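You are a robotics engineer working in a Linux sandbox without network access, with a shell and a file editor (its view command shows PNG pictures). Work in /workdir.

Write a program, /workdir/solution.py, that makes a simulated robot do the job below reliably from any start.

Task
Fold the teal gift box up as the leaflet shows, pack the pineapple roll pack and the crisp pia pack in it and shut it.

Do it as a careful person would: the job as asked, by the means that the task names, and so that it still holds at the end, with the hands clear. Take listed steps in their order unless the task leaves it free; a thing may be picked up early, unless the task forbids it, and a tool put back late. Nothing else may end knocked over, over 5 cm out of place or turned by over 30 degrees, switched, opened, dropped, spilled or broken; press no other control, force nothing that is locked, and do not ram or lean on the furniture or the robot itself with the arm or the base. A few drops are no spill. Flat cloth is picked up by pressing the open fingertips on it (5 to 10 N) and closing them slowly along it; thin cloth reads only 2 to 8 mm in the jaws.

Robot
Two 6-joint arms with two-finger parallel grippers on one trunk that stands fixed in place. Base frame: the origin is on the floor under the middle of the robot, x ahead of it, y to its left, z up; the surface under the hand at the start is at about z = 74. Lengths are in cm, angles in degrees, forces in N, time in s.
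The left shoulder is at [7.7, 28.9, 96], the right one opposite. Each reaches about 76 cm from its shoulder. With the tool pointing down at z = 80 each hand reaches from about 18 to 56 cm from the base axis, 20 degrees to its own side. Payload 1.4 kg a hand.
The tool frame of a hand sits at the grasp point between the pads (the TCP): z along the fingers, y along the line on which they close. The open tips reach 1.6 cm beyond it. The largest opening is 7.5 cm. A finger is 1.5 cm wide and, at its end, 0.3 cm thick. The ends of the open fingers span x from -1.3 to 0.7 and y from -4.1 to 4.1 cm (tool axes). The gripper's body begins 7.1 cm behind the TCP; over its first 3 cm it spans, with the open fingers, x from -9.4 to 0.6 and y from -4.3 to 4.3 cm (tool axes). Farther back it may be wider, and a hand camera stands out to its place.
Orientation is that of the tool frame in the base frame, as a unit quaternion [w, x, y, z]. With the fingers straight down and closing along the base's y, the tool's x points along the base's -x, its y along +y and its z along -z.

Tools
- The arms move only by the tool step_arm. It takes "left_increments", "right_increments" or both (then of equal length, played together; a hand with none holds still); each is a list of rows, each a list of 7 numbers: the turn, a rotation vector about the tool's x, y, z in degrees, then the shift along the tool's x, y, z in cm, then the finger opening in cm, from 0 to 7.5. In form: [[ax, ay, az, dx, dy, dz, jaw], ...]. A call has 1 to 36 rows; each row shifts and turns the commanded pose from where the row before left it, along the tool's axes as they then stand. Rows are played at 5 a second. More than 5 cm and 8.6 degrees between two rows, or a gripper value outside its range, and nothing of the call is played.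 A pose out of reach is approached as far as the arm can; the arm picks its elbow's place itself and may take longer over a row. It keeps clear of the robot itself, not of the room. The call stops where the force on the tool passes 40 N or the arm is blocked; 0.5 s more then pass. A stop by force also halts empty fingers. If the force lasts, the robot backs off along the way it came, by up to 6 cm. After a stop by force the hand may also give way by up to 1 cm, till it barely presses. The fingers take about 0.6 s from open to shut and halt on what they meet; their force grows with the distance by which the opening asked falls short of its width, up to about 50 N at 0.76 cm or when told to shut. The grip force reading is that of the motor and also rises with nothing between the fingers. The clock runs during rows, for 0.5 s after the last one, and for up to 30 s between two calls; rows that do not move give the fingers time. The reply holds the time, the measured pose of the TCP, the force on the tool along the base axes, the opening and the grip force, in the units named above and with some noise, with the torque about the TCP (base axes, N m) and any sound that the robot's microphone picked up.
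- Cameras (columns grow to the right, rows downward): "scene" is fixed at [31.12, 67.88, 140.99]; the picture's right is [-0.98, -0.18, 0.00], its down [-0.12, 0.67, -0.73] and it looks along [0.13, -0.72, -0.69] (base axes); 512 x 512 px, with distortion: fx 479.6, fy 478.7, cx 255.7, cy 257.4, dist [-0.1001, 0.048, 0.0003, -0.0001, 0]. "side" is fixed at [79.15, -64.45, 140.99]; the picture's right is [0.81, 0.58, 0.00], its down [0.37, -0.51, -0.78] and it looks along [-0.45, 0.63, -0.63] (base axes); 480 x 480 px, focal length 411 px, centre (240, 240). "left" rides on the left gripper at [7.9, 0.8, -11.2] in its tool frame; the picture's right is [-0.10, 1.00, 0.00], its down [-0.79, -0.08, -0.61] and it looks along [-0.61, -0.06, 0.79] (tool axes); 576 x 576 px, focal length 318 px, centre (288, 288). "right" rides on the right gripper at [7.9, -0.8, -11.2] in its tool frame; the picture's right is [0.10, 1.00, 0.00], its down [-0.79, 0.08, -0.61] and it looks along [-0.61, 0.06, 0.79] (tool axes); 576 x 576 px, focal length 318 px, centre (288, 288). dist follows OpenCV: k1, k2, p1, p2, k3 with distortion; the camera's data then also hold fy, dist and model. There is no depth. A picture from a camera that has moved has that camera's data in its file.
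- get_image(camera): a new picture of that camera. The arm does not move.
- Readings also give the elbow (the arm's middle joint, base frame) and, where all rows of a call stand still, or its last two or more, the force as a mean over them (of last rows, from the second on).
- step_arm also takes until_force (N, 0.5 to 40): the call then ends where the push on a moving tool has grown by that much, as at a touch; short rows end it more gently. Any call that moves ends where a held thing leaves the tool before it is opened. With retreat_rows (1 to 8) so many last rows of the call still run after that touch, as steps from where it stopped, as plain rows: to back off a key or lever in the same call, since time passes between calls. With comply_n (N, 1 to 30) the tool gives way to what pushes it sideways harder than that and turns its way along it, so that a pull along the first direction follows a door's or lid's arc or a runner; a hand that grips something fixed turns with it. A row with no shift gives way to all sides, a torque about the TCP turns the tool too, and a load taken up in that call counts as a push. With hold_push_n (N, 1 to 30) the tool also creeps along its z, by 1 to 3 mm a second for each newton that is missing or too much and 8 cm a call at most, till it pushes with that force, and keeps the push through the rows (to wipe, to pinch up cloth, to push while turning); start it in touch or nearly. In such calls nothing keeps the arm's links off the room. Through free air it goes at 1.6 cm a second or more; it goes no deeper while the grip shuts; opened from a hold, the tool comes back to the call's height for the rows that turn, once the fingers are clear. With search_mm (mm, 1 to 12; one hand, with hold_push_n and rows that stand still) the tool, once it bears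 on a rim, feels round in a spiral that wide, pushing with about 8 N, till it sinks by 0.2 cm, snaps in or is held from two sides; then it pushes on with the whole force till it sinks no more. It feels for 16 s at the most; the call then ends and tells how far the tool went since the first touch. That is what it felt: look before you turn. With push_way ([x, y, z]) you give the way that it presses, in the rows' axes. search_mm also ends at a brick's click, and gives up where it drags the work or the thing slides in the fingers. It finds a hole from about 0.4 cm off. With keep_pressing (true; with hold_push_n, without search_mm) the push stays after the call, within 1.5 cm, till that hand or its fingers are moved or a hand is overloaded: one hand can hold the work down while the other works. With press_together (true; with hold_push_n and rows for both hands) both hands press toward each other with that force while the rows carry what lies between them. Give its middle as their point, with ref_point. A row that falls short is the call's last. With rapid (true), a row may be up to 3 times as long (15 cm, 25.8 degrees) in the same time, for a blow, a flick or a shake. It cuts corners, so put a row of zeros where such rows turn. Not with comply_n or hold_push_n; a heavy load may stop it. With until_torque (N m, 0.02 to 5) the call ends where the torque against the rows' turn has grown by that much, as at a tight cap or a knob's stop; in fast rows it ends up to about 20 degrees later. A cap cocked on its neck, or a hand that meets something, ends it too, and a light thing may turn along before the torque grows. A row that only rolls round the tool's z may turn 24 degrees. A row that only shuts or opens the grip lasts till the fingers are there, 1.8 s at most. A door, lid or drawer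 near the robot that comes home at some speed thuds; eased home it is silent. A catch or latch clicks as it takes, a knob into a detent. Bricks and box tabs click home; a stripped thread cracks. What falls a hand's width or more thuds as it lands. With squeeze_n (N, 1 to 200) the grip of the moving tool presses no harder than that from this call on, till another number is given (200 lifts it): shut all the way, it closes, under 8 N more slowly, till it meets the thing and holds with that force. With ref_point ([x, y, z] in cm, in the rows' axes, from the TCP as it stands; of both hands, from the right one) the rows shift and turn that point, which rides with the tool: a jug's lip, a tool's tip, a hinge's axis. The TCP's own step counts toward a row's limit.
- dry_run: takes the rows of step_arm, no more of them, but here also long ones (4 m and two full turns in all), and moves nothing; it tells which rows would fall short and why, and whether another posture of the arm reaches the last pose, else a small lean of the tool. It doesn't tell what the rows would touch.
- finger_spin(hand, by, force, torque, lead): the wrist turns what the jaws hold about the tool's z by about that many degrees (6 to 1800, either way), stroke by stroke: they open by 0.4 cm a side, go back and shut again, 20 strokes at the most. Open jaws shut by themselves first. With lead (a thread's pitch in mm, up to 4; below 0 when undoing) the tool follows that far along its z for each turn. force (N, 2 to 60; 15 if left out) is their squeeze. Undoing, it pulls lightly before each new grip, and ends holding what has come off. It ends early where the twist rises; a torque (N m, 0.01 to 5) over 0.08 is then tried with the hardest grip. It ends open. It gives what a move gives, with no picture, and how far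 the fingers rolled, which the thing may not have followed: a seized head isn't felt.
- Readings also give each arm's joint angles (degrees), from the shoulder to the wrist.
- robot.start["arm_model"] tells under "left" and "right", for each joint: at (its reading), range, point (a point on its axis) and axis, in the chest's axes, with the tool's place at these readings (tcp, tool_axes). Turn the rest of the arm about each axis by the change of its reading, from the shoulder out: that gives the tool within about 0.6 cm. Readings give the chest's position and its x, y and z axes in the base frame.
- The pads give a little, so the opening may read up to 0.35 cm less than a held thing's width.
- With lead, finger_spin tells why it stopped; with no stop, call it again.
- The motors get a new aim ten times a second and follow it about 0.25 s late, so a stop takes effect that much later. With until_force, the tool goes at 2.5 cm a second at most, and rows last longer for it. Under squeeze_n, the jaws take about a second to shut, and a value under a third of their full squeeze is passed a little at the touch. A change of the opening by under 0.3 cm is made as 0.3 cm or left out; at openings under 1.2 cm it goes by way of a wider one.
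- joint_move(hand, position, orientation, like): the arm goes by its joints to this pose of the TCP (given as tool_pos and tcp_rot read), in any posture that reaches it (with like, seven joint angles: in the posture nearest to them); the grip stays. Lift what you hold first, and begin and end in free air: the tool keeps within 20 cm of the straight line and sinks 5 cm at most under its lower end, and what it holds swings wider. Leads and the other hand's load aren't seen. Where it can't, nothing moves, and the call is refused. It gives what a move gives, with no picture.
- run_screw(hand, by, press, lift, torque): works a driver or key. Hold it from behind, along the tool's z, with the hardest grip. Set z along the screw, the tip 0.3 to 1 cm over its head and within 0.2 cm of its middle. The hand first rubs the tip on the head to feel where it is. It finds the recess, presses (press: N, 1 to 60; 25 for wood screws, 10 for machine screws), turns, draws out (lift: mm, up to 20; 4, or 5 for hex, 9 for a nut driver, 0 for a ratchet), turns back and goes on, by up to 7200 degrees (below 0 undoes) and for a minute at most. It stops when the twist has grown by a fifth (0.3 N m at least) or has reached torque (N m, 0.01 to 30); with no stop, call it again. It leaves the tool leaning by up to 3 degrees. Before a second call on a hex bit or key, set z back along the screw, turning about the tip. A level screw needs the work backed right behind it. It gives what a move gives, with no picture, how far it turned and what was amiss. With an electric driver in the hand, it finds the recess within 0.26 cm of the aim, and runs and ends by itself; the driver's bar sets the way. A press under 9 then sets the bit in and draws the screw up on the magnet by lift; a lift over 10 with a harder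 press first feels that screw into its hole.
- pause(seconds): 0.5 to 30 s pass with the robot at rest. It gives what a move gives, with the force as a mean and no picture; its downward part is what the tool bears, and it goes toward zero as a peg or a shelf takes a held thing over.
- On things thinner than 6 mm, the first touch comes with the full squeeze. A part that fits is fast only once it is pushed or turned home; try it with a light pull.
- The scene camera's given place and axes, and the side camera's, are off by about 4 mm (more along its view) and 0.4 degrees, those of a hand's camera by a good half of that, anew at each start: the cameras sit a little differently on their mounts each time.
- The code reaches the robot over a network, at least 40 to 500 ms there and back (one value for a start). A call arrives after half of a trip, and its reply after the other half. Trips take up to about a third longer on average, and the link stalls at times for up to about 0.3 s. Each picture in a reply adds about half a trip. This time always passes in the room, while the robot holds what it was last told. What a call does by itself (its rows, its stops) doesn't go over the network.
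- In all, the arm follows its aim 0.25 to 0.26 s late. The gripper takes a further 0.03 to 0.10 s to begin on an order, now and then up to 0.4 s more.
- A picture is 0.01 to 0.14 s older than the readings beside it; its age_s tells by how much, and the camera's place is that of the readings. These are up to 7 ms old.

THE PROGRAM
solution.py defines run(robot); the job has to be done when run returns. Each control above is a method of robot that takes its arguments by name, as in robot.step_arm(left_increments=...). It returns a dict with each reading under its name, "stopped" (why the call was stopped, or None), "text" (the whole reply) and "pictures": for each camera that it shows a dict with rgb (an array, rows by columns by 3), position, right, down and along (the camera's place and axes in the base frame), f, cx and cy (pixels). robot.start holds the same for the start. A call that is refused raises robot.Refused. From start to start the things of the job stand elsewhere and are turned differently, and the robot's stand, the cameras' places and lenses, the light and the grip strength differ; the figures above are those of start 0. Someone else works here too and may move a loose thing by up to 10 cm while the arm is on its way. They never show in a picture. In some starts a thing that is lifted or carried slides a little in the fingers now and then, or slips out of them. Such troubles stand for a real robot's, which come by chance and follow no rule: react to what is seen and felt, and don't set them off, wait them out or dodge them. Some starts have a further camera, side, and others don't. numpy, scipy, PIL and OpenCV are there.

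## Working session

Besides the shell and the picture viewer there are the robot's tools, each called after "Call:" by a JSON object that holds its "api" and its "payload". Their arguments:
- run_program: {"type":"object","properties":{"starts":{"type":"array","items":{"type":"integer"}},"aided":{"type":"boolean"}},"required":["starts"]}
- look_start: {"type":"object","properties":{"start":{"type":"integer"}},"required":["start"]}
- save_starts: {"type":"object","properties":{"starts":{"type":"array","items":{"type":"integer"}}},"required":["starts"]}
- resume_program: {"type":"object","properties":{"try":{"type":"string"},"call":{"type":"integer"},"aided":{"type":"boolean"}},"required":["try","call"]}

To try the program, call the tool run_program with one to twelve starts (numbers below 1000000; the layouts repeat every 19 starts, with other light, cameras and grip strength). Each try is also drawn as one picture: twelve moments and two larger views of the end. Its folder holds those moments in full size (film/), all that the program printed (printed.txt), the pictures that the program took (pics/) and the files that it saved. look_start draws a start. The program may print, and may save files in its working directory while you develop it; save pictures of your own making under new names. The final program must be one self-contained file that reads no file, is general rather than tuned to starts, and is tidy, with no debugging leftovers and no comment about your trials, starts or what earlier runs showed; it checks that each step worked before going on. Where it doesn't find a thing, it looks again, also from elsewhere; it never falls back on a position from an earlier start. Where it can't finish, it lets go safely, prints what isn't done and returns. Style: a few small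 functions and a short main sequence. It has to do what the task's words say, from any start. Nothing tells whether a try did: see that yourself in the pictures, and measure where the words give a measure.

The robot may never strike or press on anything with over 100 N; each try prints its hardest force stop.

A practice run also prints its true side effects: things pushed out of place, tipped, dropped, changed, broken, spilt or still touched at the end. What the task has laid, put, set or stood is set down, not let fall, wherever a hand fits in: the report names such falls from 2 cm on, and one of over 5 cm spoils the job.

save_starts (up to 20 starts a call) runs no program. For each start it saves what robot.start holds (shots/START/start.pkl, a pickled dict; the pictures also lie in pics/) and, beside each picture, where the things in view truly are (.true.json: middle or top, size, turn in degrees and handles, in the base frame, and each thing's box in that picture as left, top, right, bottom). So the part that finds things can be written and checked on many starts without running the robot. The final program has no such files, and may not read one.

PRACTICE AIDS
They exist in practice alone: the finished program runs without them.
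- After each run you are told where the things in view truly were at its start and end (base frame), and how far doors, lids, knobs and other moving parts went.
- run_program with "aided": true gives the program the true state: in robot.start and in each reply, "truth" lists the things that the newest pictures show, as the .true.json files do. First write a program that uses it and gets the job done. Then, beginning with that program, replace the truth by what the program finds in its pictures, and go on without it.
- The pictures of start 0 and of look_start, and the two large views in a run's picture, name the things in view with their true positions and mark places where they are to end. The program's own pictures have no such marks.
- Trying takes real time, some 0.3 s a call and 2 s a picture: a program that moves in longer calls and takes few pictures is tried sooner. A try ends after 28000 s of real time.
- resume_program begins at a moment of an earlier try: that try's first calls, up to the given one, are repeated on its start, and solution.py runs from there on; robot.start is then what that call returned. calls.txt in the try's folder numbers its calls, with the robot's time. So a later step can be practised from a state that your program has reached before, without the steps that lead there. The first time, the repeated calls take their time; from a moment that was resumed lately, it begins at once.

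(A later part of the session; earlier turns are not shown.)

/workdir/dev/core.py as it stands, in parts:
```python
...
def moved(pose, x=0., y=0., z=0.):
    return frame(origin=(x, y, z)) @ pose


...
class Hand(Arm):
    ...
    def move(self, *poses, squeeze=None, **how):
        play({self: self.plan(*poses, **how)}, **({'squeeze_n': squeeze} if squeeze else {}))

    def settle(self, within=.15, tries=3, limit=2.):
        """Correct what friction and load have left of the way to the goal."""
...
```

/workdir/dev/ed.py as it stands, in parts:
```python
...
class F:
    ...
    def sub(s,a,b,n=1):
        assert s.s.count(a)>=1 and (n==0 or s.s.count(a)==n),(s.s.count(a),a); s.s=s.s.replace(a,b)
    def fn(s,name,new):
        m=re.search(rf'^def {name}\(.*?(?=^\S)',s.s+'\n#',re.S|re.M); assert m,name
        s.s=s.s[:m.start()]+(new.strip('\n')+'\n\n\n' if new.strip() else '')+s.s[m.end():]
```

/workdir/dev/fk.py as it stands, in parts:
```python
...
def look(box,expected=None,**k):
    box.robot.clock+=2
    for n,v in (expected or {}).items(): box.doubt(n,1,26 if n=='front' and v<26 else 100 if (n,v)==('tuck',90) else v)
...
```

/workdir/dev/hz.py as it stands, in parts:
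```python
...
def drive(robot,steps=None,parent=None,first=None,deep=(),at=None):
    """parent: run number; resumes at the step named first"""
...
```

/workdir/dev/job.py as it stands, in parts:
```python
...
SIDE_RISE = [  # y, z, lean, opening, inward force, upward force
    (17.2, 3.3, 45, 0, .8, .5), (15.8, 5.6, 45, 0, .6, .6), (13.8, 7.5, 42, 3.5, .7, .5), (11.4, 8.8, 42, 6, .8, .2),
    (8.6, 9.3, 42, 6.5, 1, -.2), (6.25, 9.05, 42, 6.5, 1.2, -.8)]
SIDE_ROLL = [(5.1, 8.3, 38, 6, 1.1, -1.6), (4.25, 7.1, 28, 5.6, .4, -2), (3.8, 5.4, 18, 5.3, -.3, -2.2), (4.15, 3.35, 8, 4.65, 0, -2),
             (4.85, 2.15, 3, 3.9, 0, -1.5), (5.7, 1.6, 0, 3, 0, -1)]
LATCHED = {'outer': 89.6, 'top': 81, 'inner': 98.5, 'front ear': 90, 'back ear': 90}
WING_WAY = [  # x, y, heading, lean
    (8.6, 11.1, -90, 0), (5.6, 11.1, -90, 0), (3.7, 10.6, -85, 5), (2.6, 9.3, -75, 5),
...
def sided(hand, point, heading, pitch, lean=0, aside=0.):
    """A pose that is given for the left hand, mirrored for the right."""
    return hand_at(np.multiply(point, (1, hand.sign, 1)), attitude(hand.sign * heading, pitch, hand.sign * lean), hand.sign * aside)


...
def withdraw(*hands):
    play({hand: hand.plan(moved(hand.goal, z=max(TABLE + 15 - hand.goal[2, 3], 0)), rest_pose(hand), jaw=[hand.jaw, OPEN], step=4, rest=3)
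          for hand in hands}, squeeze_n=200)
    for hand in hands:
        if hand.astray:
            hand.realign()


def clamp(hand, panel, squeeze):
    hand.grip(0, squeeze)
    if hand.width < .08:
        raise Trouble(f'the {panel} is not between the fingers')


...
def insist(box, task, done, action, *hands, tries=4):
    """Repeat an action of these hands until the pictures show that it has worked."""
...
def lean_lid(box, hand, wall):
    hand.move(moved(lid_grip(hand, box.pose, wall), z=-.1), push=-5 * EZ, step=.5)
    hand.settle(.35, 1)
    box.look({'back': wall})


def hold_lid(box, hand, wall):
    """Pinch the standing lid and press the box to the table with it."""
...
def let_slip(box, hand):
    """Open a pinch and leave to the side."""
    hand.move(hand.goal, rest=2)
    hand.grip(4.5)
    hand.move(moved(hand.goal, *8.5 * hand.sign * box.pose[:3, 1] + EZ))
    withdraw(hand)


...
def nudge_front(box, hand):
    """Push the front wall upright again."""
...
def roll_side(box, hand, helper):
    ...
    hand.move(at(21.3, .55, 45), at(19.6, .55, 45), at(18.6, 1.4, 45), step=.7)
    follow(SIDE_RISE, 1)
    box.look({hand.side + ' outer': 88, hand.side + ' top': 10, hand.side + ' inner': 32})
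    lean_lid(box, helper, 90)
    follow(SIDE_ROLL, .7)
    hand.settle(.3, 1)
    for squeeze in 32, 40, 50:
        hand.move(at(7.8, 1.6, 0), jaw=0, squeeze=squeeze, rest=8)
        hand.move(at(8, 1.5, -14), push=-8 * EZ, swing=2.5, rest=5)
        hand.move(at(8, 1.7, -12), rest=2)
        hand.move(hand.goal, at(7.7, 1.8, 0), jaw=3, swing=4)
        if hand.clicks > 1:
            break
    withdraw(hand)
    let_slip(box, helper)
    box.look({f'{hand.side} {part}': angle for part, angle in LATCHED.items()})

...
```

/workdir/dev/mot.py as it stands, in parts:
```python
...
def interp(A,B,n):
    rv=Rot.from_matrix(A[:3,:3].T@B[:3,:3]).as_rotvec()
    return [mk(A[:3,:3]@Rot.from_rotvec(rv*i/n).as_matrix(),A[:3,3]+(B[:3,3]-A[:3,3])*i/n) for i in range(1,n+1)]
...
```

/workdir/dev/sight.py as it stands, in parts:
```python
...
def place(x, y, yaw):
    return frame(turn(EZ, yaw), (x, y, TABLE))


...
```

```bash
cd /workdir && dev/ll 112 16 414 500 | cut -c1-170
```

```text
415 hold_lid:370 R at [8 -14.2 11.3] err [0.2 -0.2 0] w 6.01/0 F [-7 2 0] gap 0.7
416 hold_lid:371 R at [8 -5.9 10.7] err [-0.3 -0.4 -0.5] w 6.01/0 F [-5 -1 0] gap 0.6
417 hold_lid:372 R at [8.7 -5.5 11.7] err [0.4 0.1 0.5] w 6.01/0 F [-6 -1 0] gap 0.6
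418 clamp:57 R at [8.6 -5.4 12] err [0.3 0.1 0.8] w 0.22/54 F [-8 0 0] gap 0.7
419 lean_lid:362 R at [8 -5.5 11.8] err [0.4 0 0.5] w 0.22/54 F [5 -1 6] gap 3.0
420 lean_lid:363 R at [7.8 -5.5 11.7] err [0.1 0 0.5] w 0.22/54 F [4 0 8] gap 3.8
#421 lean_lid:364 [42.8 0.3 2] d[-0.6 0 0] q0.88 F=80/77 B=82 LFe=80 RFe=89/83 LBe=83 RBe=85 LI=24 RI=12 LW=7 RW=0/4
425 nudge_front:406 L at [-10.2 5.3 3.7] err [-0.2 0.3 -0.3] w 0.00/42 F [0 -1 2] gap 0.4
426 nudge_front:407 L at [-6.2 4.9 4.2] err [0.4 -0.1 0.2] w 0.00/42 F [-4 1 1] gap 0.6
427 nudge_front:408 L at [-6.4 4.9 4.1] err [0.2 -0.1 0.1] w 0.00/42 F [-1 0 2] gap 1.3
428 nudge_front:409 L at [-8.9 5.2 9.8] err [0.1 0.2 -0.2] w 0.00/41 F [0 0 -3] gap 1.4
#429 nudge_front:410 [42.6 0.3 1.6] d[-0.7 0 -0.4] q0.87 F=89 B=81 LFe=80/84 RFe=89/83 LBe=83 RBe=85 LI=24 RI=13 LW=8 RW=0/4
433 roll_side:443 L at [-2.5 22.4 0.6] err [-0.4 0.1 -0.3] w 0.00/41 F [0 1 2] gap 0.5
434 roll_side:444 L at [-1.4 22.4 1.1] err [0.7 0.2 0.2] w 0.00/41 F [-1 0 -1] gap 1.5
435 roll_side:444 L at [-2.3 22.3 0.8] err [-0.2 0 -0.1] w 0.00/41 F [3 2 -3] gap 0.9
436 roll_side:445 L at [-2.3 19 1] err [-0.2 0.4 -0.4] w 0.00/41 F [2 2 -3] gap 1.0
437 follow:439 L at [-2.1 8.5 6.9] err [0 -0.2 0] w 6.37/0 F [-2 3 2] gap 0.6
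#438 roll_side:447 [42.5 0.3 2.1] d[-0.7 0.1 -0.9] q0.87 F=89 B=81 LFe=80/90 RFe=89/83 LBe=83/90 RBe=85 LO=85/90 LT=16?/8 LI=37? RI=13 LW=8 RW=1/4
442 lean_lid:362 R at [6.2 -5.6 11.9] err [0.3 -0.1 0.5] w 0.22/54 F [4 -2 7] gap 3.2
443 lean_lid:363 R at [6.1 -5.6 11.8] err [0.3 0 0.4] w 0.22/54 F [0 -1 11] gap 5.2
#444 lean_lid:364 [42.6 0.4 1.6] d[-0.7 0.1 -0.4] q0.88 F=89 B=90/87 LFe=80/90 RFe=89/83 LBe=83/90 RBe=85 LO=84/90 LT=15/7 LI=36 RI=13 LW=8 RW=1/4
448 follow:439 L at [-1.1 6.6 1.8] err [0.2 -0.6 0.2] w 2.99/0 F [-3 2 2] gap 1.1
449 roll_side:450 L at [-1.2 6.9 1.7] err [0.1 -0.3 0.1] w 2.99/1 F [1 -1 1] gap 2.7
450 roll_side:452 L at [-1 7.8 1.6] err [0.3 0 0] w 0.86/29 F [2 -3 0] gap 0.6
451 roll_side:453 L at [-1.2 7.4 1.5] err [0.2 -0.6 0] w 1.40/36 F [-5 9 10] gap 3.6
452 roll_side:454 L at [-1 7.4 1.6] err [0.3 -0.6 -0.1] w 1.30/31 F [0 1 2] gap 0.8
453 roll_side:455 L at [-1.3 7.5 1.5] err [0 -0.2 -0.3] w 3.02/0 F [2 -2 -1] gap 0.8
454 roll_side:452 L at [-1.3 7.5 1.5] err [0.1 -0.3 -0.1] w 0.86/38 F [-2 1 0] gap 0.6
455 roll_side:453 L at [-1.5 7.4 1.4] err [-0.2 -0.6 -0.1] w 1.44/35 F [-5 8 11] gap 3.3
456 roll_side:454 L at [-1.4 7.4 1.5] err [0 -0.6 -0.2] w 1.30/27 F [2 0 1] gap 0.9
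457 roll_side:455 L at [-1.3 7.5 1.6] err [0.1 -0.2 -0.2] w 2.99/1 F [2 -2 -2] gap 0.8
458 roll_side:452 L at [-1.2 7.5 1.5] err [0.1 -0.3 -0.1] w 0.83/54 F [-2 -1 0] gap 0.6
459 roll_side:453 L at [-1.3 6.8 1.4] err [0.1 -1.2 -0.1] w 1.19/54 F [-7 12 11] gap 3.6
460 roll_side:454 L at [-1.1 6.8 1.7] err [0.3 -1.2 0] w 1.04/54 F [-1 3 1] gap 1.2
461 roll_side:455 L at [-1.3 7.6 1.5] err [0.1 -0.1 -0.3] w 3.02/1 F [3 -3 -2] gap 0.8
462 withdraw:52 L at [-8 25.1 22.7] err [0 0.2 -0.3] w 7.49/0 F [-2 -1 -2] gap 0.5
463 let_slip:379 R at [6.3 -5.7 12] err [0.5 -0.1 0.6] w 0.22/54 F [0 -3 6] gap 2.5
464 let_slip:380 R at [5.4 -5.5 11.1] err [-0.4 0.1 -0.3] w 4.50/0 F [2 0 2] gap 1.2
465 let_slip:381 R at [6 -14.5 12.3] err [0.2 -0.4 -0.1] w 4.50/0 F [-5 1 0] gap 0.3
466 withdraw:52 R at [-9.5 -25.1 23.2] err [-0.2 0 0.2] w 7.49/0 F [3 0 2] gap 0.7
#467 roll_side:460 [43.3 0.1 2.1] d[-0.7 -0.1 -0.9] q0.87 F=88 B=89 LFe=91?/84 RFe=89/83 LBe=88?/85 RBe=85 LO=99/51 LT=84?/40 LI=100?/71 RI=12 LW=7 RW=1/15
471 hold_lid:370 R at [5.6 -14.2 11.4] err [0 -0.2 -0.1] w 5.98/0 F [-5 0 0] gap 0.7
472 hold_lid:371 R at [5.8 -5.8 11.2] err [-0.3 -0.3 -0.3] w 5.98/0 F [-4 0 0] gap 0.6
473 hold_lid:372 R at [6.6 -5.4 12] err [0.5 0.1 0.5] w 5.98/0 F [-5 0 0] gap 0.6
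474 clamp:57 R at [6.5 -5.4 12] err [0.4 0.1 0.5] w 0.22/54 F [-4 -2 1] gap 0.6
475 lean_lid:362 R at [8 -5.7 11.7] err [0.3 -0.2 0.4] w 0.22/54 F [-5 1 5] gap 3.6
476 lean_lid:363 R at [7.9 -5.4 11.7] err [0.2 0.1 0.4] w 0.22/54 F [-5 0 8] gap 4.0
#477 lean_lid:364 [43.3 0.3 2.2] d[-0.7 0 -0.8] q0.87 F=89 B=81 LFe=91 RFe=89/83 LBe=88/85 RBe=85 LO=99 LT=84 LI=100/70 RI=13 LW=7 RW=1/4
481 roll_side:443 L at [-2.5 22.5 0.7] err [-0.4 0.2 -0.2] w 0.00/36 F [0 0 1] gap 0.7
482 roll_side:444 L at [-1.5 22.4 1] err [0.5 0.1 0.1] w 0.00/36 F [-3 0 2] gap 0.6
483 roll_side:444 L at [-2.4 22.2 0.8] err [-0.3 -0.1 -0.1] w 0.00/36 F [1 1 1] gap 1.3
484 roll_side:445 L at [-2.4 18.7 1] err [-0.3 0.1 -0.4] w 0.00/36 F [4 1 -2] gap 0.9
485 follow:439 L at [-2.1 9.3 6.9] err [-0.1 0.6 0.1] w 6.62/0 F [-8 8 8] gap 1.4
#486 roll_side:447 [43.3 0.2 1.9] d[-0.8 0.1 -0.1] q0.88 F=88 B=81 LFe=91/84 RFe=89/83 LBe=88/85 RBe=85 LO=52 LT=45?/40 LI=65?/70 RI=13 LW=7 RW=1/4
490 lean_lid:362 R at [6.2 -5.8 11.9] err [0.4 -0.3 0.5] w 0.22/54 F [3 -2 7] gap 3.1
491 lean_lid:363 R at [6.1 -5.7 11.8] err [0.3 -0.2 0.4] w 0.22/54 F [0 -2 11] gap 5.0
#492 lean_lid:364 [43.5 0 1.2] d[-0.7 0 -0.8] q0.89 F=88 B=90/87 LFe=91/84 RFe=89/83 LBe=88/85 RBe=85 LO=51 LT=46/40 LI=65/70 RI=13 LW=7 RW=1/4
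496 follow:439 L at [0.6 6.7 5.8] err [1.9 -0.5 4.2] w 4.36/54 F [-13 16 22] gap 5.1
497 roll_side:450 L at [0.4 6.6 5.3] err [1.8 -0.6 3.7] w 4.36/54 F [-13 16 31] gap 7.9
498 roll_side:452 L at [0.7 6.5 5.9] err [2 -1.3 4.3] w 4.32/29 F [-10 4 23] gap 6.0
499 roll_side:453 L at [1 4.8 5.9] err [2.3 -3.1 4.4] w 0.00/41 F [-7 -1 25] gap 9.2
500 roll_side:454 L at [1.1 4.9 6.2] err [2.5 -3 4.5] w 0.00/42 F [-3 -4 14] gap 5.4
```

```bash
cd /workdir && cat runs/11[12]_start*/log.txt | grep 'clamp:' | sed -E 's/.* ([a-z_]+)>clamp.* w ([0-9.]+)\/.*/\1 \2/' | sort | uniq -c | awk '{printf "%s:%s x%s; ", $2,$3,$1}'; echo; cat dev/ed.py; cat dev/fk.py | head -60
```

```text
hold_lid:0.00 x3; hold_lid:0.19 x1; hold_lid:0.20 x12; hold_lid:0.21 x17; hold_lid:0.22 x20; hold_lid:0.23 x1; hold_lid:3.28 x1; hold_lid:3.32 x2; hold_lid:3.34 x1; hold_tuck:0.00 x1; hold_tuck:0.19 x4; hold_tuck:0.20 x9; hold_tuck:0.21 x17; hold_tuck:0.22 x8; hold_tuck:0.23 x2; slide:0.20 x4; slide:0.21 x2; slide:0.22 x9; slide:0.23 x20; slide:0.24 x6; slide:0.25 x2; slide:0.26 x1; slide:3.34 x1; twist_wall:0.20 x1; twist_wall:0.21 x1; twist_wall:0.22 x9; twist_wall:0.23 x10; twist_wall:0.24 x5; twist_wall:0.25 x1; twist_wall:0.26 x1; 
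import re
class F:
    def __init__(s,n): s.p=f'/workdir/dev/{n}.py'; s.s=open(s.p).read()
    def __enter__(s): return s
    def __exit__(s,e,*a):
        if not e: open(s.p,'w').write(s.s)
    def sub(s,a,b,n=1):
        assert s.s.count(a)>=1 and (n==0 or s.s.count(a)==n),(s.s.count(a),a); s.s=s.s.replace(a,b)
    def fn(s,name,new):
        m=re.search(rf'^def {name}\(.*?(?=^\S)',s.s+'\n#',re.S|re.M); assert m,name
        s.s=s.s[:m.start()]+(new.strip('\n')+'\n\n\n' if new.strip() else '')+s.s[m.end():]
"""dev/py dev/fk.py [layouts]: runs job.STEPS on a kinematic stand-in with random arm errors"""
import sys,pickle,glob,json,traceback
from geo import between
import job,sight
from job import *
np.set_printoptions(precision=1,suppress=True,linewidth=220)
def caller(): return next((f'{f.name}:{f.lineno}' for f in traceback.extract_stack()[::-1] if f.filename.endswith('job.py') and not f.name.startswith('<')),'')
class Fake:
    Refused=RuntimeError
    def __init__(s,n,seed):
        s.start=pickle.load(open(f'/workdir/shots/{n}/start.pkl','rb')); s.T={t['name']:t for f in glob.glob(f'/workdir/shots/{n}/pics/*.true.json') for t in json.load(open(f))['things']}
        L=Hand(s,'left'); s.H=dict(left=L,right=L.other); s.cmd={k:H.sent for k,H in s.H.items()}; s.q={k:H.joints for k,H in s.H.items()}; s.w={}; s.clock=0; rng=np.random.default_rng(seed); s.held=None; s.squeeze=200
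        s.packs={c:place(*s.T[m]['centre'][:2],s.T[m]['yaw']) for c,m in PACKS.items()}
        for H in s.H.values():
            e=np.r_[np.clip(rng.normal(size=6),-2,2)*[.7,.2,.4,3.2,1.6,2],0,0,0]; H.error=e; e[6:]=H.reading[:3,3]-H.true_pose()[:3,3]+rng.normal(size=3)*.3; H.rebase()
    def warn(s,k,v): s.w.setdefault(caller()+' '+k,round(float(v),1))
    def pause(s,seconds): s.clock+=seconds
    def step_arm(s,**kw):
        r={'stopped':None,'text':'heard: click, click'}; s.squeeze=kw.get('squeeze_n',s.squeeze); N=0
        for k,H in s.H.items():
            rows=kw.get(k+'_increments',[]); N=max(N,len(rows))
            for i,row in enumerate(rows):
                assert 0<=row[6]<=7.5
                s.cmd[k]=s.cmd[k]@frame(turn(row[:3],1),row[3:6]); s.q[k],m=H.invert(s.cmd[k],s.q[k]); cam=apply(s.cmd[k],(7.9,0,-11.2)); j5=H.chain(s.q[k])[2][3]
                if m>1: s.warn(k[0]+' MISS J%d'%(np.minimum(s.q[k]-H.low,H.high-s.q[k]).argmin()+1),m)
                if cam[0]<19 and cam[2]<88 and abs(cam[1])<45: s.warn(k[0]+' CAM',cam[0])
                if j5[0]<19.5 and j5[1]*H.sign<33: s.warn(k[0]+' WRIST',j5[0])
            if rows and (gap(H.true_pose(H.aim),H.goal)[0]>.25 or gap(H.true_pose(H.aim),H.goal)[1]>5) and 'survey' not in caller(): s.warn(k[0]+' off %.1f'%gap(H.true_pose(H.aim),H.goal)[0],gap(H.true_pose(H.aim),H.goal)[1])
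            if rows and H.true_pose(H.aim)[2,3]<90 and apply(H.true_pose(H.aim),(8.7,0,-12.2))[2]<75.5: s.warn(k[0]+' camlow',apply(H.true_pose(H.aim),(8.7,0,-12.2))[2]-74)
            T=H.chain(H.aim)[0]; x,y,z,w=Rotation.from_matrix(T[:3,:3]).as_quat(); width=H.jaw
            if H.jaw<5.2:
                near=[c for c,p in s.packs.items() if s.held==(k,c) or np.linalg.norm(p[:3,3]-H.true_pose(H.aim)[:3,3])<3.5]; width=max(.2,H.jaw) if s.squeeze>9 else 6
                if near and H.jaw>3: s.held=k,near[0]; width=5; s.packs[near[0]]=place(*apply(H.true_pose(H.aim),TIP)[:2]+(1.4,0),0)
            elif s.held and s.held[0]==k: s.held=None
            r.update({k+'_tool_pos':T[:3,3],k+'_tcp_rot':[w,x,y,z],k+'_joint angles':np.insert(H.aim,2,0),k+'_width':width,k+'_gripper_force':3})
        L,R=s.H.values()
        if gap(L.goal,R.goal)[0]<22:
            d=between(L.goal,L.jaw,R.goal,R.jaw)
            if d<2: s.warn('hands',d)
        s.clock+=.2*N+.8; return r
def look(box,expected=None,**k):
    box.robot.clock+=2
    for n,v in (expected or {}).items(): box.doubt(n,1,26 if n=='front' and v<26 else 100 if (n,v)==('tuck',90) else v)
Box.measure=lambda *a:None; Hand.level=lambda *a:None; Box.look=look; Box.photograph=lambda *a:None; Box.fits=lambda b:True; Box.search=lambda *a:None; Box.calibrate_hands=lambda *a,**k:None
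def insist(box,task,done,action,*hands,tries=4):
    for _ in range(2):
        if done(): return
        action(box,*hands)
    if not done(): print('  not done:',task)
job.insist=insist
def one(n,seed):
    F=Fake(n,seed); box=Box(F,F.H.values()); t=F.T['teal gift box']; job.find_pack=lambda v,c,*a,**k:F.packs[c]; job.fit_pack=lambda v,c,p,*a,**k:p; job.finger_mount=lambda v,m:m
    def search(*a): box.state[:3]=*t['centre'][:2],t['yaw']+90
    box.search=search; box.view=lambda *a:type('V',(),{'camera':''})
    for f,_ in job.STEPS:
        try: f(box,*F.H.values())
        except Trouble as e: print('  STOP',[f'{t.name}:{t.lineno}' for t in traceback.extract_tb(e.__traceback__) if t.filename.endswith('job.py')][-1],e); break
    print(n,f't={F.clock:.0f}','dq4',[round(float(H.error[3])) for H in F.H.values()],F.w,flush=True)
if __name__=='__main__':
    from multiprocessing import Pool
```

```bash
cd /workdir && cp dev/job.py dev/job_120.py && cat > /tmp/e.py <<'EOT'
from ed import *
with F('job') as f:
    f.sub("    if hand.width < .08:\n","    if not .08 < hand.width < 1:\n")
    f.sub("SIDE_ROLL = [","SIDE_CATCH = [(10.6, 12, 45, 7.5, 0, 0), (10.2, 8.3, 45, 7.5, 0, 0), (7.2, 8.5, 45, 7.5, .5, .5), (5.6, 9.3, 44, 7.3, 1.2, .3)]\nSIDE_ROLL = [")
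    f.fn('roll_side','''
def side_pose(box, hand, y, z, lean, jaw=0, *_):
    """The pose across a side of the box, with the inner fingertip at this place."""
    deep = np.interp(z, (1.5, 4.6), (1, 0)) * (y < 9)
    return box.pose @ sided(hand, (-2.1 + .8 * deep, y, z), 0, np.interp(y, (14, 19.5), (36 - 5 * deep, 20)), -lean, -jaw / 2)


def press_tabs(box, hand, squeeze, lean, press):
    """Pinch a rolled side at its foot and shear it, so that its tabs go down into their slots."""
    hand.move(side_pose(box, hand, 7.8, 1.6, 0), jaw=0, squeeze=squeeze, rest=8)
    hand.move(side_pose(box, hand, 8, 1.5, -lean), push=-press * EZ, swing=2.5, rest=5)
    hand.move(side_pose(box, hand, 8, 1.7, 2 - lean), rest=2)
    hand.move(hand.goal, side_pose(box, hand, 7.7, 1.8, 0), jaw=3, swing=4)


def roll_side(box, hand, helper):
    """Sweep a side up, or catch it if it has sprung back, roll it over the ears between the fingers, and latch it."""
    def at(*stop):
        return side_pose(box, hand, *stop)

    def follow(way, step):
        hand.move(*[at(*stop) for stop in way], jaw=[stop[3] for stop in way], push=[(0, -hand.sign * stop[4], stop[5]) for stop in way], step=step)

    hold_lid(box, helper, 88 if box[helper.side + ' outer'] > 80 else 81)
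    if box[helper.side + ' outer'] < 80:
        nudge_front(box, hand)
    insist(box, 'push the front wall upright', lambda: box['front'] > 83, nudge_front, hand, tries=2)
    if box[hand.side + ' outer'] < 25:
        hand.move(moved(at(22.3, 9, 45), x=-3), at(22.3, 5, 45), at(22.3, .9, 45), jaw=0, squeeze=200)
        hand.settle(.2, 2)
        hand.move(at(21.3, .55, 45), at(19.6, .55, 45), at(18.6, 1.4, 45), step=.7)
        follow(SIDE_RISE, 1)
        box.look({hand.side + ' outer': 88, hand.side + ' top': 10, hand.side + ' inner': 32})
    else:
        hand.move(moved(at(12, 14, 45, OPEN), x=-3), jaw=OPEN, squeeze=200)
        follow(SIDE_CATCH, 1)
    lean_lid(box, helper, 90)
    follow(SIDE_ROLL, .7)
    hand.settle(.3, 1)
    press_tabs(box, hand, 32, 14, 8)
    let_slip(box, helper)
    for harder in (32, 14, 8), (32, 20, 14), (45, 10, 18):
        if hand.clicks < 2:
            press_tabs(box, hand, *harder)
    withdraw(hand)
    box.look({f'{hand.side} {part}': angle for part, angle in (LATCHED if hand.clicks else SPRUNG).items()})
''')
    f.sub("WING_WAY = [","SPRUNG = {'outer': 51, 'top': 40, 'inner': 70}\nWING_WAY = [")
EOT
dev/py /tmp/e.py && dev/py dev/fk.py 4 5 | grep -v '{}$'; dev/harness "[fold_sides], parent='112', first='fold_sides', deep=('press_tabs',)"
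```

```text
4 t=889 dq4 [2, 1] {'bend_tuck:576 r off 0.1': 6.5, 'catch_tuck:618 r off 0.1': 6.5, 'catch_tuck:620 r off 0.2': 9.2}
5 t=897 dq4 [1, -3] {'catch_tuck:620 r off 0.1': 5.3}
import sys; sys.path.insert(0,'/workdir/dev')
import hz
from job import *
def run(robot): hz.drive(robot,[fold_sides], parent='112', first='fold_sides', deep=('press_tabs',))
```

Call:
{"api": "resume_program", "payload": {"try": "112_start16", "call": 414, "aided": true}}

```text
start 16: the program ran to its end; ended at 844 s after 102 calls; force stops 0; side effects: none; picture: runs/121_start16/film.png
truly, at the start (base frame, cm): teal gift box middle [29.3, 4.9, 74.1], turned -99.0 degrees; pineapple roll pack middle [49.7, 23.1, 74.9], turned 147.0 degrees; teal gift box inside top [29.7, 4.9, 74.3], turned -99.0 degrees; crisp pia pack middle [43.3, -23.2, 74.9], turned 15.0 degrees; teal gift box right back ear middle [36.5, -6.9, 74.1], turned to 0.0 degrees (shut 90.0, open 0.0); teal gift box left back ear middle [39.6, 14.1, 74.1], turned to 0.0 degrees (shut 90.0, open 0.0); teal gift box right outer wall middle [27.6, -6.3, 74.1], turned to -0.0 degrees (shut 90.0, open 0.0); teal gift box left outer wall middle [31.0, 16.2, 74.1], turned to -0.0 degrees (shut 90.0, open 0.0); teal gift box right wall top middle [27.1, -9.7, 74.1], turned to 0.0 degrees (shut 90.0, open 0.0); teal gift box left wall top middle [31.5, 19.6, 74.1], turned to 0.0 degrees (shut 90.0, open 0.0); teal gift box right inner wall middle [26.6, -13.0, 74.1], turned to 0.0 degrees (shut 90.0, open 0.0); teal gift box left inner wall middle [32.0, 22.8, 74.1], turned to 0.0 degrees (shut 90.0, open 0.0); teal gift box right lid wing middle [45.6, -7.1, 74.1], turned to 0.0 degrees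 (shut 90.0, open 0.0); teal gift box back wall middle [38.2, 3.6, 74.1], turned to -0.0 degrees (shut 90.0, open 0.0); teal gift box left lid wing middle [48.4, 11.6, 74.1], turned to 0.0 degrees (shut 90.0, open 0.0); teal gift box left front ear middle [22.2, 16.7, 74.1], turned to -0.0 degrees (shut 90.0, open 0.0)
truly, at the end (base frame, cm): teal gift box middle [36.5, 6.4, 79.9], turned -105.0 degrees; pineapple roll pack middle [38.2, 39.8, 74.9], turned -180.0 degrees; teal gift box inside top [36.7, 6.3, 79.6], turned -105.0 degrees; crisp pia pack middle [38.5, -39.7, 74.9], turned 0.0 degrees; teal gift box left front ear middle [40.8, 13.7, 84.1], turned to 84.3 degrees (shut 90.0, open 0.0); teal gift box left outer wall middle [41.4, 15.6, 80.4], turned to 51.5 degrees (shut 90.0, open 0.0); teal gift box left wall top middle [44.5, 16.8, 81.0], turned to 37.6 degrees (shut 90.0, open 0.0); teal gift box front wall middle [38.0, 5.9, 86.6], turned to 84.9 degrees (shut 90.0, open 0.0); teal gift box left inner wall middle [45.1, 13.7, 81.3], turned to 70.0 degrees (shut 90.0, open 0.0); teal gift box right inner wall middle [32.3, -11.2, 80.0], turned to 11.6 degrees (shut 90.0, open 0.0); teal gift box right wall top middle [32.6, -7.9, 79.9], turned to -1.4 degrees (shut 90.0, open 0.0); teal gift box left back ear middle [42.7, 13.2, 76.8], turned to 84.8 degrees (shut 90.0, open 0.0); teal gift box right front ear middle [36.6, -2.2, 84.1], turned to 83.8 degrees (shut 90.0, open 0.0); teal gift box right outer wall middle [33.5, -4.7, 79.9], turned to -0.1 degrees (shut 90.0, open 0.0); teal gift box right back ear middle [38.4, -2.7, 76.8], turned to 85.2 degrees (shut 90.0, open 0.0); teal gift box back wall middle [40.7, 5.2, 74.2], turned to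 77.4 degrees (shut 90.0, open 0.0)
truly, parts that move: teal gift box right back ear turns from 90 (shut) to 0 (open) degrees: 0 at the start, -24.5 to 156.7 on the way, 85.2 at the end; teal gift box left back ear turns from 90 (shut) to 0 (open) degrees: 0 at the start, -27 to 157.7 on the way, 84.8 at the end; teal gift box right outer wall turns from 90 (shut) to 0 (open) degrees: -0 at the start, -1.8 to 3.7 on the way, -0.1 at the end; teal gift box left outer wall turns from 90 (shut) to 0 (open) degrees: -0 at the start, -0.1 to 90.5 on the way, 51.5 at the end; teal gift box right wall top turns from 90 (shut) to 0 (open) degrees: 0 at the start, -1.4 to 10.7 on the way, -1.4 at the end; teal gift box left wall top turns from 90 (shut) to 0 (open) degrees: 0 at the start, 0 to 72.6 on the way, 37.6 at the end; teal gift box right inner wall turns from 90 (shut) to 0 (open) degrees: 0 at the start, 0 to 37.7 on the way, 11.6 at the end; teal gift box left inner wall turns from 90 (shut) to 0 (open) degrees: 0 at the start, 0 to 127.7 on the way, 70 at the end
Trouble while trying to latch the left side: the lid is not between the fingers
Trouble while trying to latch the left side: the lid is not between the fingers
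STOP in fold_sides could not latch the left side
```

```bash
cd /workdir && dev/ll 121 16 444 520 | cut -c1-170
```

```text
446 follow:452 L at [-1.1 6.6 1.9] err [0.2 -0.6 0.3] w 2.99/0 F [-3 2 2] gap 1.2
447 roll_side:469 L at [-1.1 7.1 1.7] err [0.2 -0.1 0.1] w 2.99/1 F [1 -1 3] gap 2.8
448 press_tabs:440 L at [-1 7.8 1.6] err [0.3 0.1 0] w 0.83/36 F [2 -4 0] gap 0.5
 true [42.9 0.4 1 0] F=87 B=87 LFe=90 RFe=83 LBe=90 RBe=86 LO=90 LT=57 LI=122 lid=3 LW=6 RW=4
450 press_tabs:441 L at [-1.1 7.5 1.4] err [0.2 -0.5 -0.1] w 1.44/35 F [-5 9 11] gap 3.5
 true [43.1 0.1 2 0] LT=73 LI=108
452 press_tabs:442 L at [-1 7.5 1.6] err [0.3 -0.5 -0.1] w 1.33/28 F [2 0 -1] gap 0.8
 true [43.1 0.1 2 0] LT=69 LI=111
454 press_tabs:443 L at [-1.3 7.5 1.6] err [0.1 -0.2 -0.2] w 3.02/0 F [4 -2 -2] gap 0.7
 true [43.2 0.2 1 0] LO=89 LT=57 LI=108
456 let_slip:379 R at [6.1 -5.6 11.6] err [0.3 -0.1 0.2] w 0.22/54 F [4 -1 -1] gap 0.5
457 let_slip:380 R at [6.1 -5.6 11.6] err [0.3 -0.1 0.2] w 4.46/0 F [4 0 0] gap 0.5
458 let_slip:381 R at [6 -14.5 12.3] err [0.2 -0.5 -0.1] w 4.46/0 F [-6 1 0] gap 0.3
459 withdraw:53 R at [-8.9 -25.3 23.1] err [-0.1 -0.1 0.1] w 7.45/0 F [1 0 2] gap 0.7
460 press_tabs:440 L at [-1 7.7 1.7] err [0.3 -0.1 0.1] w 0.86/30 F [-2 3 1] gap 0.5
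 true [43.2 0.3 0 0] LO=90 LT=60 LI=119 lid=1 RW=15
462 press_tabs:441 L at [-0.7 5.1 1.7] err [0.7 -2.9 0.2] w 0.97/36 F [-2 5 10] gap 5.0
 true [44 -2.2 0 1] LT=64 LI=115
464 press_tabs:442 L at [-0.4 5.4 2.3] err [1.1 -2.6 0.6] w 0.90/32 F [2 -4 1] gap 2.5
 true [44 -2 0 2] LT=62 LI=117 RO=2
466 press_tabs:443 L at [-1.6 8.1 1.4] err [-0.2 0.4 -0.4] w 3.02/0 F [3 -3 -1] gap 1.1
 true [43 1.5 -1 0] LO=89 LT=54 LI=106 RO=0
468 press_tabs:440 L at [-1.2 7.8 1.6] err [0.2 0 0] w 0.83/33 F [0 0 1] gap 0.6
 true [43.5 0.4 0 0] LO=90 LT=60 LI=120
470 press_tabs:441 L at [-0.5 3.4 1.2] err [0.9 -4.6 -0.3] w 1.04/36 F [-2 6 15] gap 7.5
 true [44.8 -4 1 0] LT=66 LI=114
472 press_tabs:442 L at [0.1 4.3 2.6] err [1.6 -3.7 0.9] w 0.94/29 F [2 -4 2] gap 3.7
 true [45 -3.2 0 4] LT=64 LI=116 RO=4
474 press_tabs:443 L at [-1.5 8 1.5] err [-0.1 0.3 -0.3] w 2.81/1 F [3 -2 -1] gap 1.0
 true [43.3 1.5 -1 0] LO=88 LT=54 LI=105 RO=0
476 press_tabs:440 L at [-1.3 8 1.4] err [0 0.2 -0.2] w 0.83/42 F [-3 2 1] gap 0.9
 true [43.7 0.6 0 0] B=86 LO=90 LT=60 LI=120
478 press_tabs:441 L at [-1.2 6.5 1.2] err [0.2 -1.5 -0.3] w 0.94/47 F [-5 9 19] gap 8.1
 true [44.4 -0.8 0 0] LT=64 LI=116
480 press_tabs:442 L at [-0.7 6.5 2] err [0.7 -1.5 0.3] w 0.86/43 F [2 -3 1] gap 1.5
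 true [44.4 -0.8 0 2] LT=61 LI=119 RO=2
482 press_tabs:443 L at [-1.4 8 1.5] err [0 0.3 -0.3] w 2.95/1 F [3 -3 -1] gap 0.9
 true [43.8 1.5 -1 0] LO=89 LT=54 LI=105 RO=0
484 withdraw:53 L at [-7.6 25 22.8] err [0.1 0.2 -0.2] w 7.49/0 F [-2 -1 -2] gap 0.4
#485 roll_side:476 [42.6 1.2 -13.3] d[6 -1 -0.3] tilt 82.0 q0.25 F=88/85 B=89 LFe=80/85 RFe=89/83 LBe=83 RBe=85 LO=33/53 LT=30?/38 LI=67?/70 RI=13 LW=8 RW=1/15
489 hold_lid:370 R at [5.5 -14.2 11.2] err [0 -0.2 -0.3] w 5.98/0 F [-3 0 1] gap 1.0
490 hold_lid:371 R at [5.9 -5.8 11.6] err [-0.1 -0.2 0.1] w 5.98/0 F [-5 0 1] gap 0.5
491 hold_lid:372 R at [6 -5.4 11.5] err [0.1 0.1 0] w 5.98/0 F [-4 -2 0] gap 0.6
492 clamp:61 R at [6 -5.4 11.5] err [0.1 0.1 0] w 0.00/42 F [-3 -2 0] gap 0.6
493 back_off:72 L at [-13.8 21.4 22.7] err [0 0 0] w 7.49/0 F [-2 -1 0] gap 0.2
494 back_off:72 L at [-15.2 23.3 28] err [0 0.1 -0.1] w 7.49/0 F [-2 -2 -3] gap 0.3
495 withdraw:53 L at [-13.8 21.3 22.9] err [0 0.1 -0.1] w 7.49/0 F [1 1 2] gap 0.4
496 back_off:72 R at [6.2 -5.5 11.6] err [0.1 -0.1 0.1] w 1.51/0 F [-1 0 0] gap 0.2
497 back_off:72 R at [6.4 -9.2 15.5] err [0.3 -0.3 0.1] w 2.99/0 F [0 1 -2] gap 1.2
498 withdraw:53 R at [-2.5 -27.7 23.1] err [-0.2 -0.2 0.1] w 7.49/0 F [-1 0 -3] gap 1.0
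#499 fold_sides:483 [42.6 1.3 -13.2] d[6 -0.9 -0.2] tilt 82.0 q0.49 F=68/85 B=121 LFe=79?/85 RFe=91?/83 LBe=89? RBe=85? LO=34/53 LT=36? LI=70? RI=17?/14 LW=7 RW=1/15
503 hold_lid:370 R at [-0.9 -14.2 8.9] err [-0.5 -0.1 -0.8] w 6.01/0 F [1 -1 2] gap 0.5
504 hold_lid:371 R at [0.3 -5.5 10.4] err [0.3 0 0.5] w 6.01/0 F [-1 -1 0] gap 0.6
505 hold_lid:372 R at [0.1 -5.5 10] err [0.1 0 0.1] w 6.01/0 F [-2 -2 -1] gap 0.6
506 clamp:61 R at [0 -5.4 9.9] err [0 0 0] w 0.00/41 F [-2 -1 -1] gap 0.6
507 back_off:72 L at [-13.7 21.3 22.9] err [0 0.1 0] w 7.49/0 F [-1 0 0] gap 0.2
508 back_off:72 L at [-15.1 23.2 28.1] err [0.1 0.2 -0.1] w 7.49/0 F [-3 -3 -2] gap 0.3
509 withdraw:53 L at [-13.7 21.2 22.7] err [0.1 0.1 -0.3] w 7.49/0 F [2 0 1] gap 0.3
510 back_off:72 R at [0.1 -5.6 9.7] err [0 -0.1 0] w 1.51/0 F [-1 0 0] gap 0.3
511 back_off:72 R at [-0.7 -9.1 13.6] err [0.2 -0.1 0.2] w 2.99/0 F [2 2 -2] gap 0.6
512 withdraw:53 R at [-2.7 -27.7 22.7] err [-0.3 -0.1 -0.3] w 7.49/0 F [-3 2 -2] gap 0.7
#513 fold_sides:483 [42.5 4 -15.6] d[6 -2.4 -0.6] tilt 78.0 q0.55 F=60/85 B=124/77 LFe=81?/84 RFe=90?/84 LBe=82?/85 RBe=85? LO=25/52 LT=35?/38 LI=69? RI=19?/12 LW=7.
== STOP could not latch the left side
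```

View /workdir/runs/121_start16/film.png

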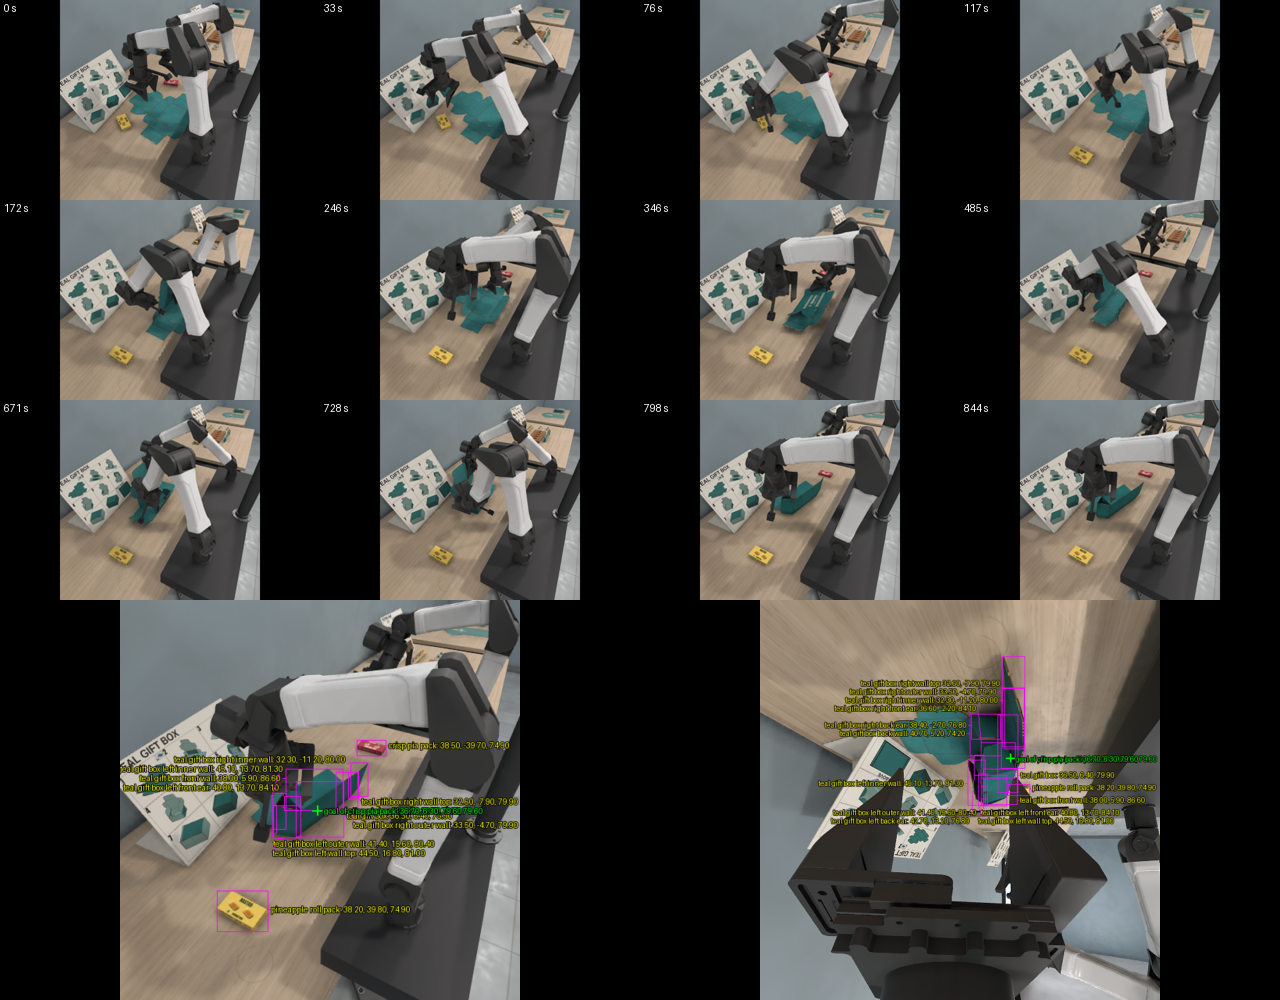

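```bash
cd /workdir && cat > /tmp/e.py <<'EOT'
from ed import *
with F('job') as f:
    f.sub('''    press_tabs(box, hand, 32, 14, 8)
    let_slip(box, helper)
    for harder in (32, 14, 8), (32, 20, 14), (45, 10, 18):
        if hand.clicks < 2:
            press_tabs(box, hand, *harder)
    withdraw(hand)
''','''    for squeeze, lean in (32, 15), (30, 20), (26, 24), (40, 26):
        if hand.clicks < 2:
            press_tabs(box, hand, squeeze, lean)
    withdraw(hand)
    let_slip(box, helper)
''')
    f.sub("squeeze, lean, press):","squeeze, lean):"); f.sub("push=-press * EZ","push=-8 * EZ")
EOT
dev/py /tmp/e.py; cat > solution.py <<'EOT'
import sys; sys.path.insert(0,'/workdir/dev')
import hz, job
from job import *
real=job.press_tabs; n=[0]
def fake(box,hand,s,l):
    n[0]+=1
    if n[0]==1: real(box,hand,32,3)
    elif n[0]>4: real(box,hand,s,l)
job.press_tabs=fake
def run(robot): hz.drive(robot,[fold_sides], parent='112', first='fold_sides', deep=('press_tabs','follow'))
EOT
```

```text
(no output)
```

Call:
{"api": "resume_program", "payload": {"try": "112_start16", "call": 414, "aided": true}}

```text
start 16: the program ran to its end; ended at 1005 s after 214 calls; force stops 0; side effects: none; picture: runs/122_start16/film.png
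truly, at the start (base frame, cm): teal gift box middle [29.3, 4.9, 74.1], turned -99.0 degrees; pineapple roll pack middle [49.7, 23.1, 74.9], turned 147.0 degrees; teal gift box inside top [29.7, 4.9, 74.3], turned -99.0 degrees; crisp pia pack middle [43.3, -23.2, 74.9], turned 15.0 degrees; teal gift box right back ear middle [36.5, -6.9, 74.1], turned to 0.0 degrees (shut 90.0, open 0.0); teal gift box left back ear middle [39.6, 14.1, 74.1], turned to 0.0 degrees (shut 90.0, open 0.0); teal gift box right outer wall middle [27.6, -6.3, 74.1], turned to -0.0 degrees (shut 90.0, open 0.0); teal gift box left outer wall middle [31.0, 16.2, 74.1], turned to -0.0 degrees (shut 90.0, open 0.0); teal gift box right wall top middle [27.1, -9.7, 74.1], turned to 0.0 degrees (shut 90.0, open 0.0); teal gift box left wall top middle [31.5, 19.6, 74.1], turned to 0.0 degrees (shut 90.0, open 0.0); teal gift box right inner wall middle [26.6, -13.0, 74.1], turned to 0.0 degrees (shut 90.0, open 0.0); teal gift box left inner wall middle [32.0, 22.8, 74.1], turned to 0.0 degrees (shut 90.0, open 0.0); teal gift box right lid wing middle [45.6, -7.1, 74.1], turned to 0.0 degrees (shut 90.0, open 0.0); teal gift box back wall middle [38.2, 3.6, 74.1], turned to -0.0 degrees (shut 90.0, open 0.0); teal gift box left lid wing middle [48.4, 11.6, 74.1], turned to 0.0 degrees (shut 90.0, open 0.0); teal gift box left front ear middle [22.2, 16.7, 74.1], turned to -0.0 degrees (shut 90.0, open 0.0)
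truly, at the end (base frame, cm): teal gift box middle [44.6, 1.6, 74.1], turned -92.0 degrees; pineapple roll pack middle [38.2, 39.8, 74.9], turned -180.0 degrees; teal gift box inside top [45.0, 1.5, 74.3], turned -92.0 degrees; crisp pia pack middle [38.5, -39.7, 74.9], turned 0.0 degrees; teal gift box left lid wing middle [50.6, 10.8, 86.1], turned to 6.4 degrees (shut 90.0, open 0.0); teal gift box left wall top middle [45.0, 9.6, 80.3], turned to 79.5 degrees (shut 90.0, open 0.0); teal gift box right lid wing middle [48.0, -5.3, 86.1], turned to 103.4 degrees (shut 90.0, open 0.0); teal gift box right wall top middle [44.3, -6.5, 80.3], turned to 88.8 degrees (shut 90.0, open 0.0); teal gift box left outer wall middle [45.0, 9.9, 77.2], turned to 89.6 degrees (shut 90.0, open 0.0); teal gift box left inner wall middle [44.9, 9.2, 77.4], turned to 99.7 degrees (shut 90.0, open 0.0); teal gift box tuck flap middle [50.4, 1.3, 94.4], turned to -0.9 degrees (shut 90.0, open 0.0); teal gift box right outer wall middle [44.3, -6.8, 77.2], turned to 89.5 degrees (shut 90.0, open 0.0); teal gift box right inner wall middle [44.3, -6.1, 77.3], turned to 90.5 degrees (shut 90.0, open 0.0); teal gift box lid middle [50.5, 1.3, 86.0], turned to 1.3 degrees (shut 90.0, open 0.0); teal gift box front wall middle [38.7, 1.8, 77.2], turned to 89.3 degrees (shut 90.0, open 0.0); teal gift box back wall middle [50.6, 1.3, 77.2], turned to 89.7 degrees (shut 90.0, open 0.0)
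truly, parts that move: teal gift box right back ear turns from 90 (shut) to 0 (open) degrees: 0 at the start, 0 to 93.5 on the way, 89.5 at the end; teal gift box left back ear turns from 90 (shut) to 0 (open) degrees: 0 at the start, 0 to 90 on the way, 89.5 at the end; teal gift box right outer wall turns from 90 (shut) to 0 (open) degrees: -0 at the start, -0 to 90.6 on the way, 89.5 at the end; teal gift box left outer wall turns from 90 (shut) to 0 (open) degrees: -0 at the start, -0 to 90.5 on the way, 89.6 at the end; teal gift box right wall top turns from 90 (shut) to 0 (open) degrees: 0 at the start, -1.7 to 99.3 on the way, 88.8 at the end; teal gift box left wall top turns from 90 (shut) to 0 (open) degrees: 0 at the start, 0 to 81.7 on the way, 79.5 at the end; teal gift box right inner wall turns from 90 (shut) to 0 (open) degrees: 0 at the start, 0 to 107.3 on the way, 90.5 at the end; teal gift box left inner wall turns from 90 (shut) to 0 (open) degrees: 0 at the start, 0 to 126.5 on the way, 99.7 at the end
```

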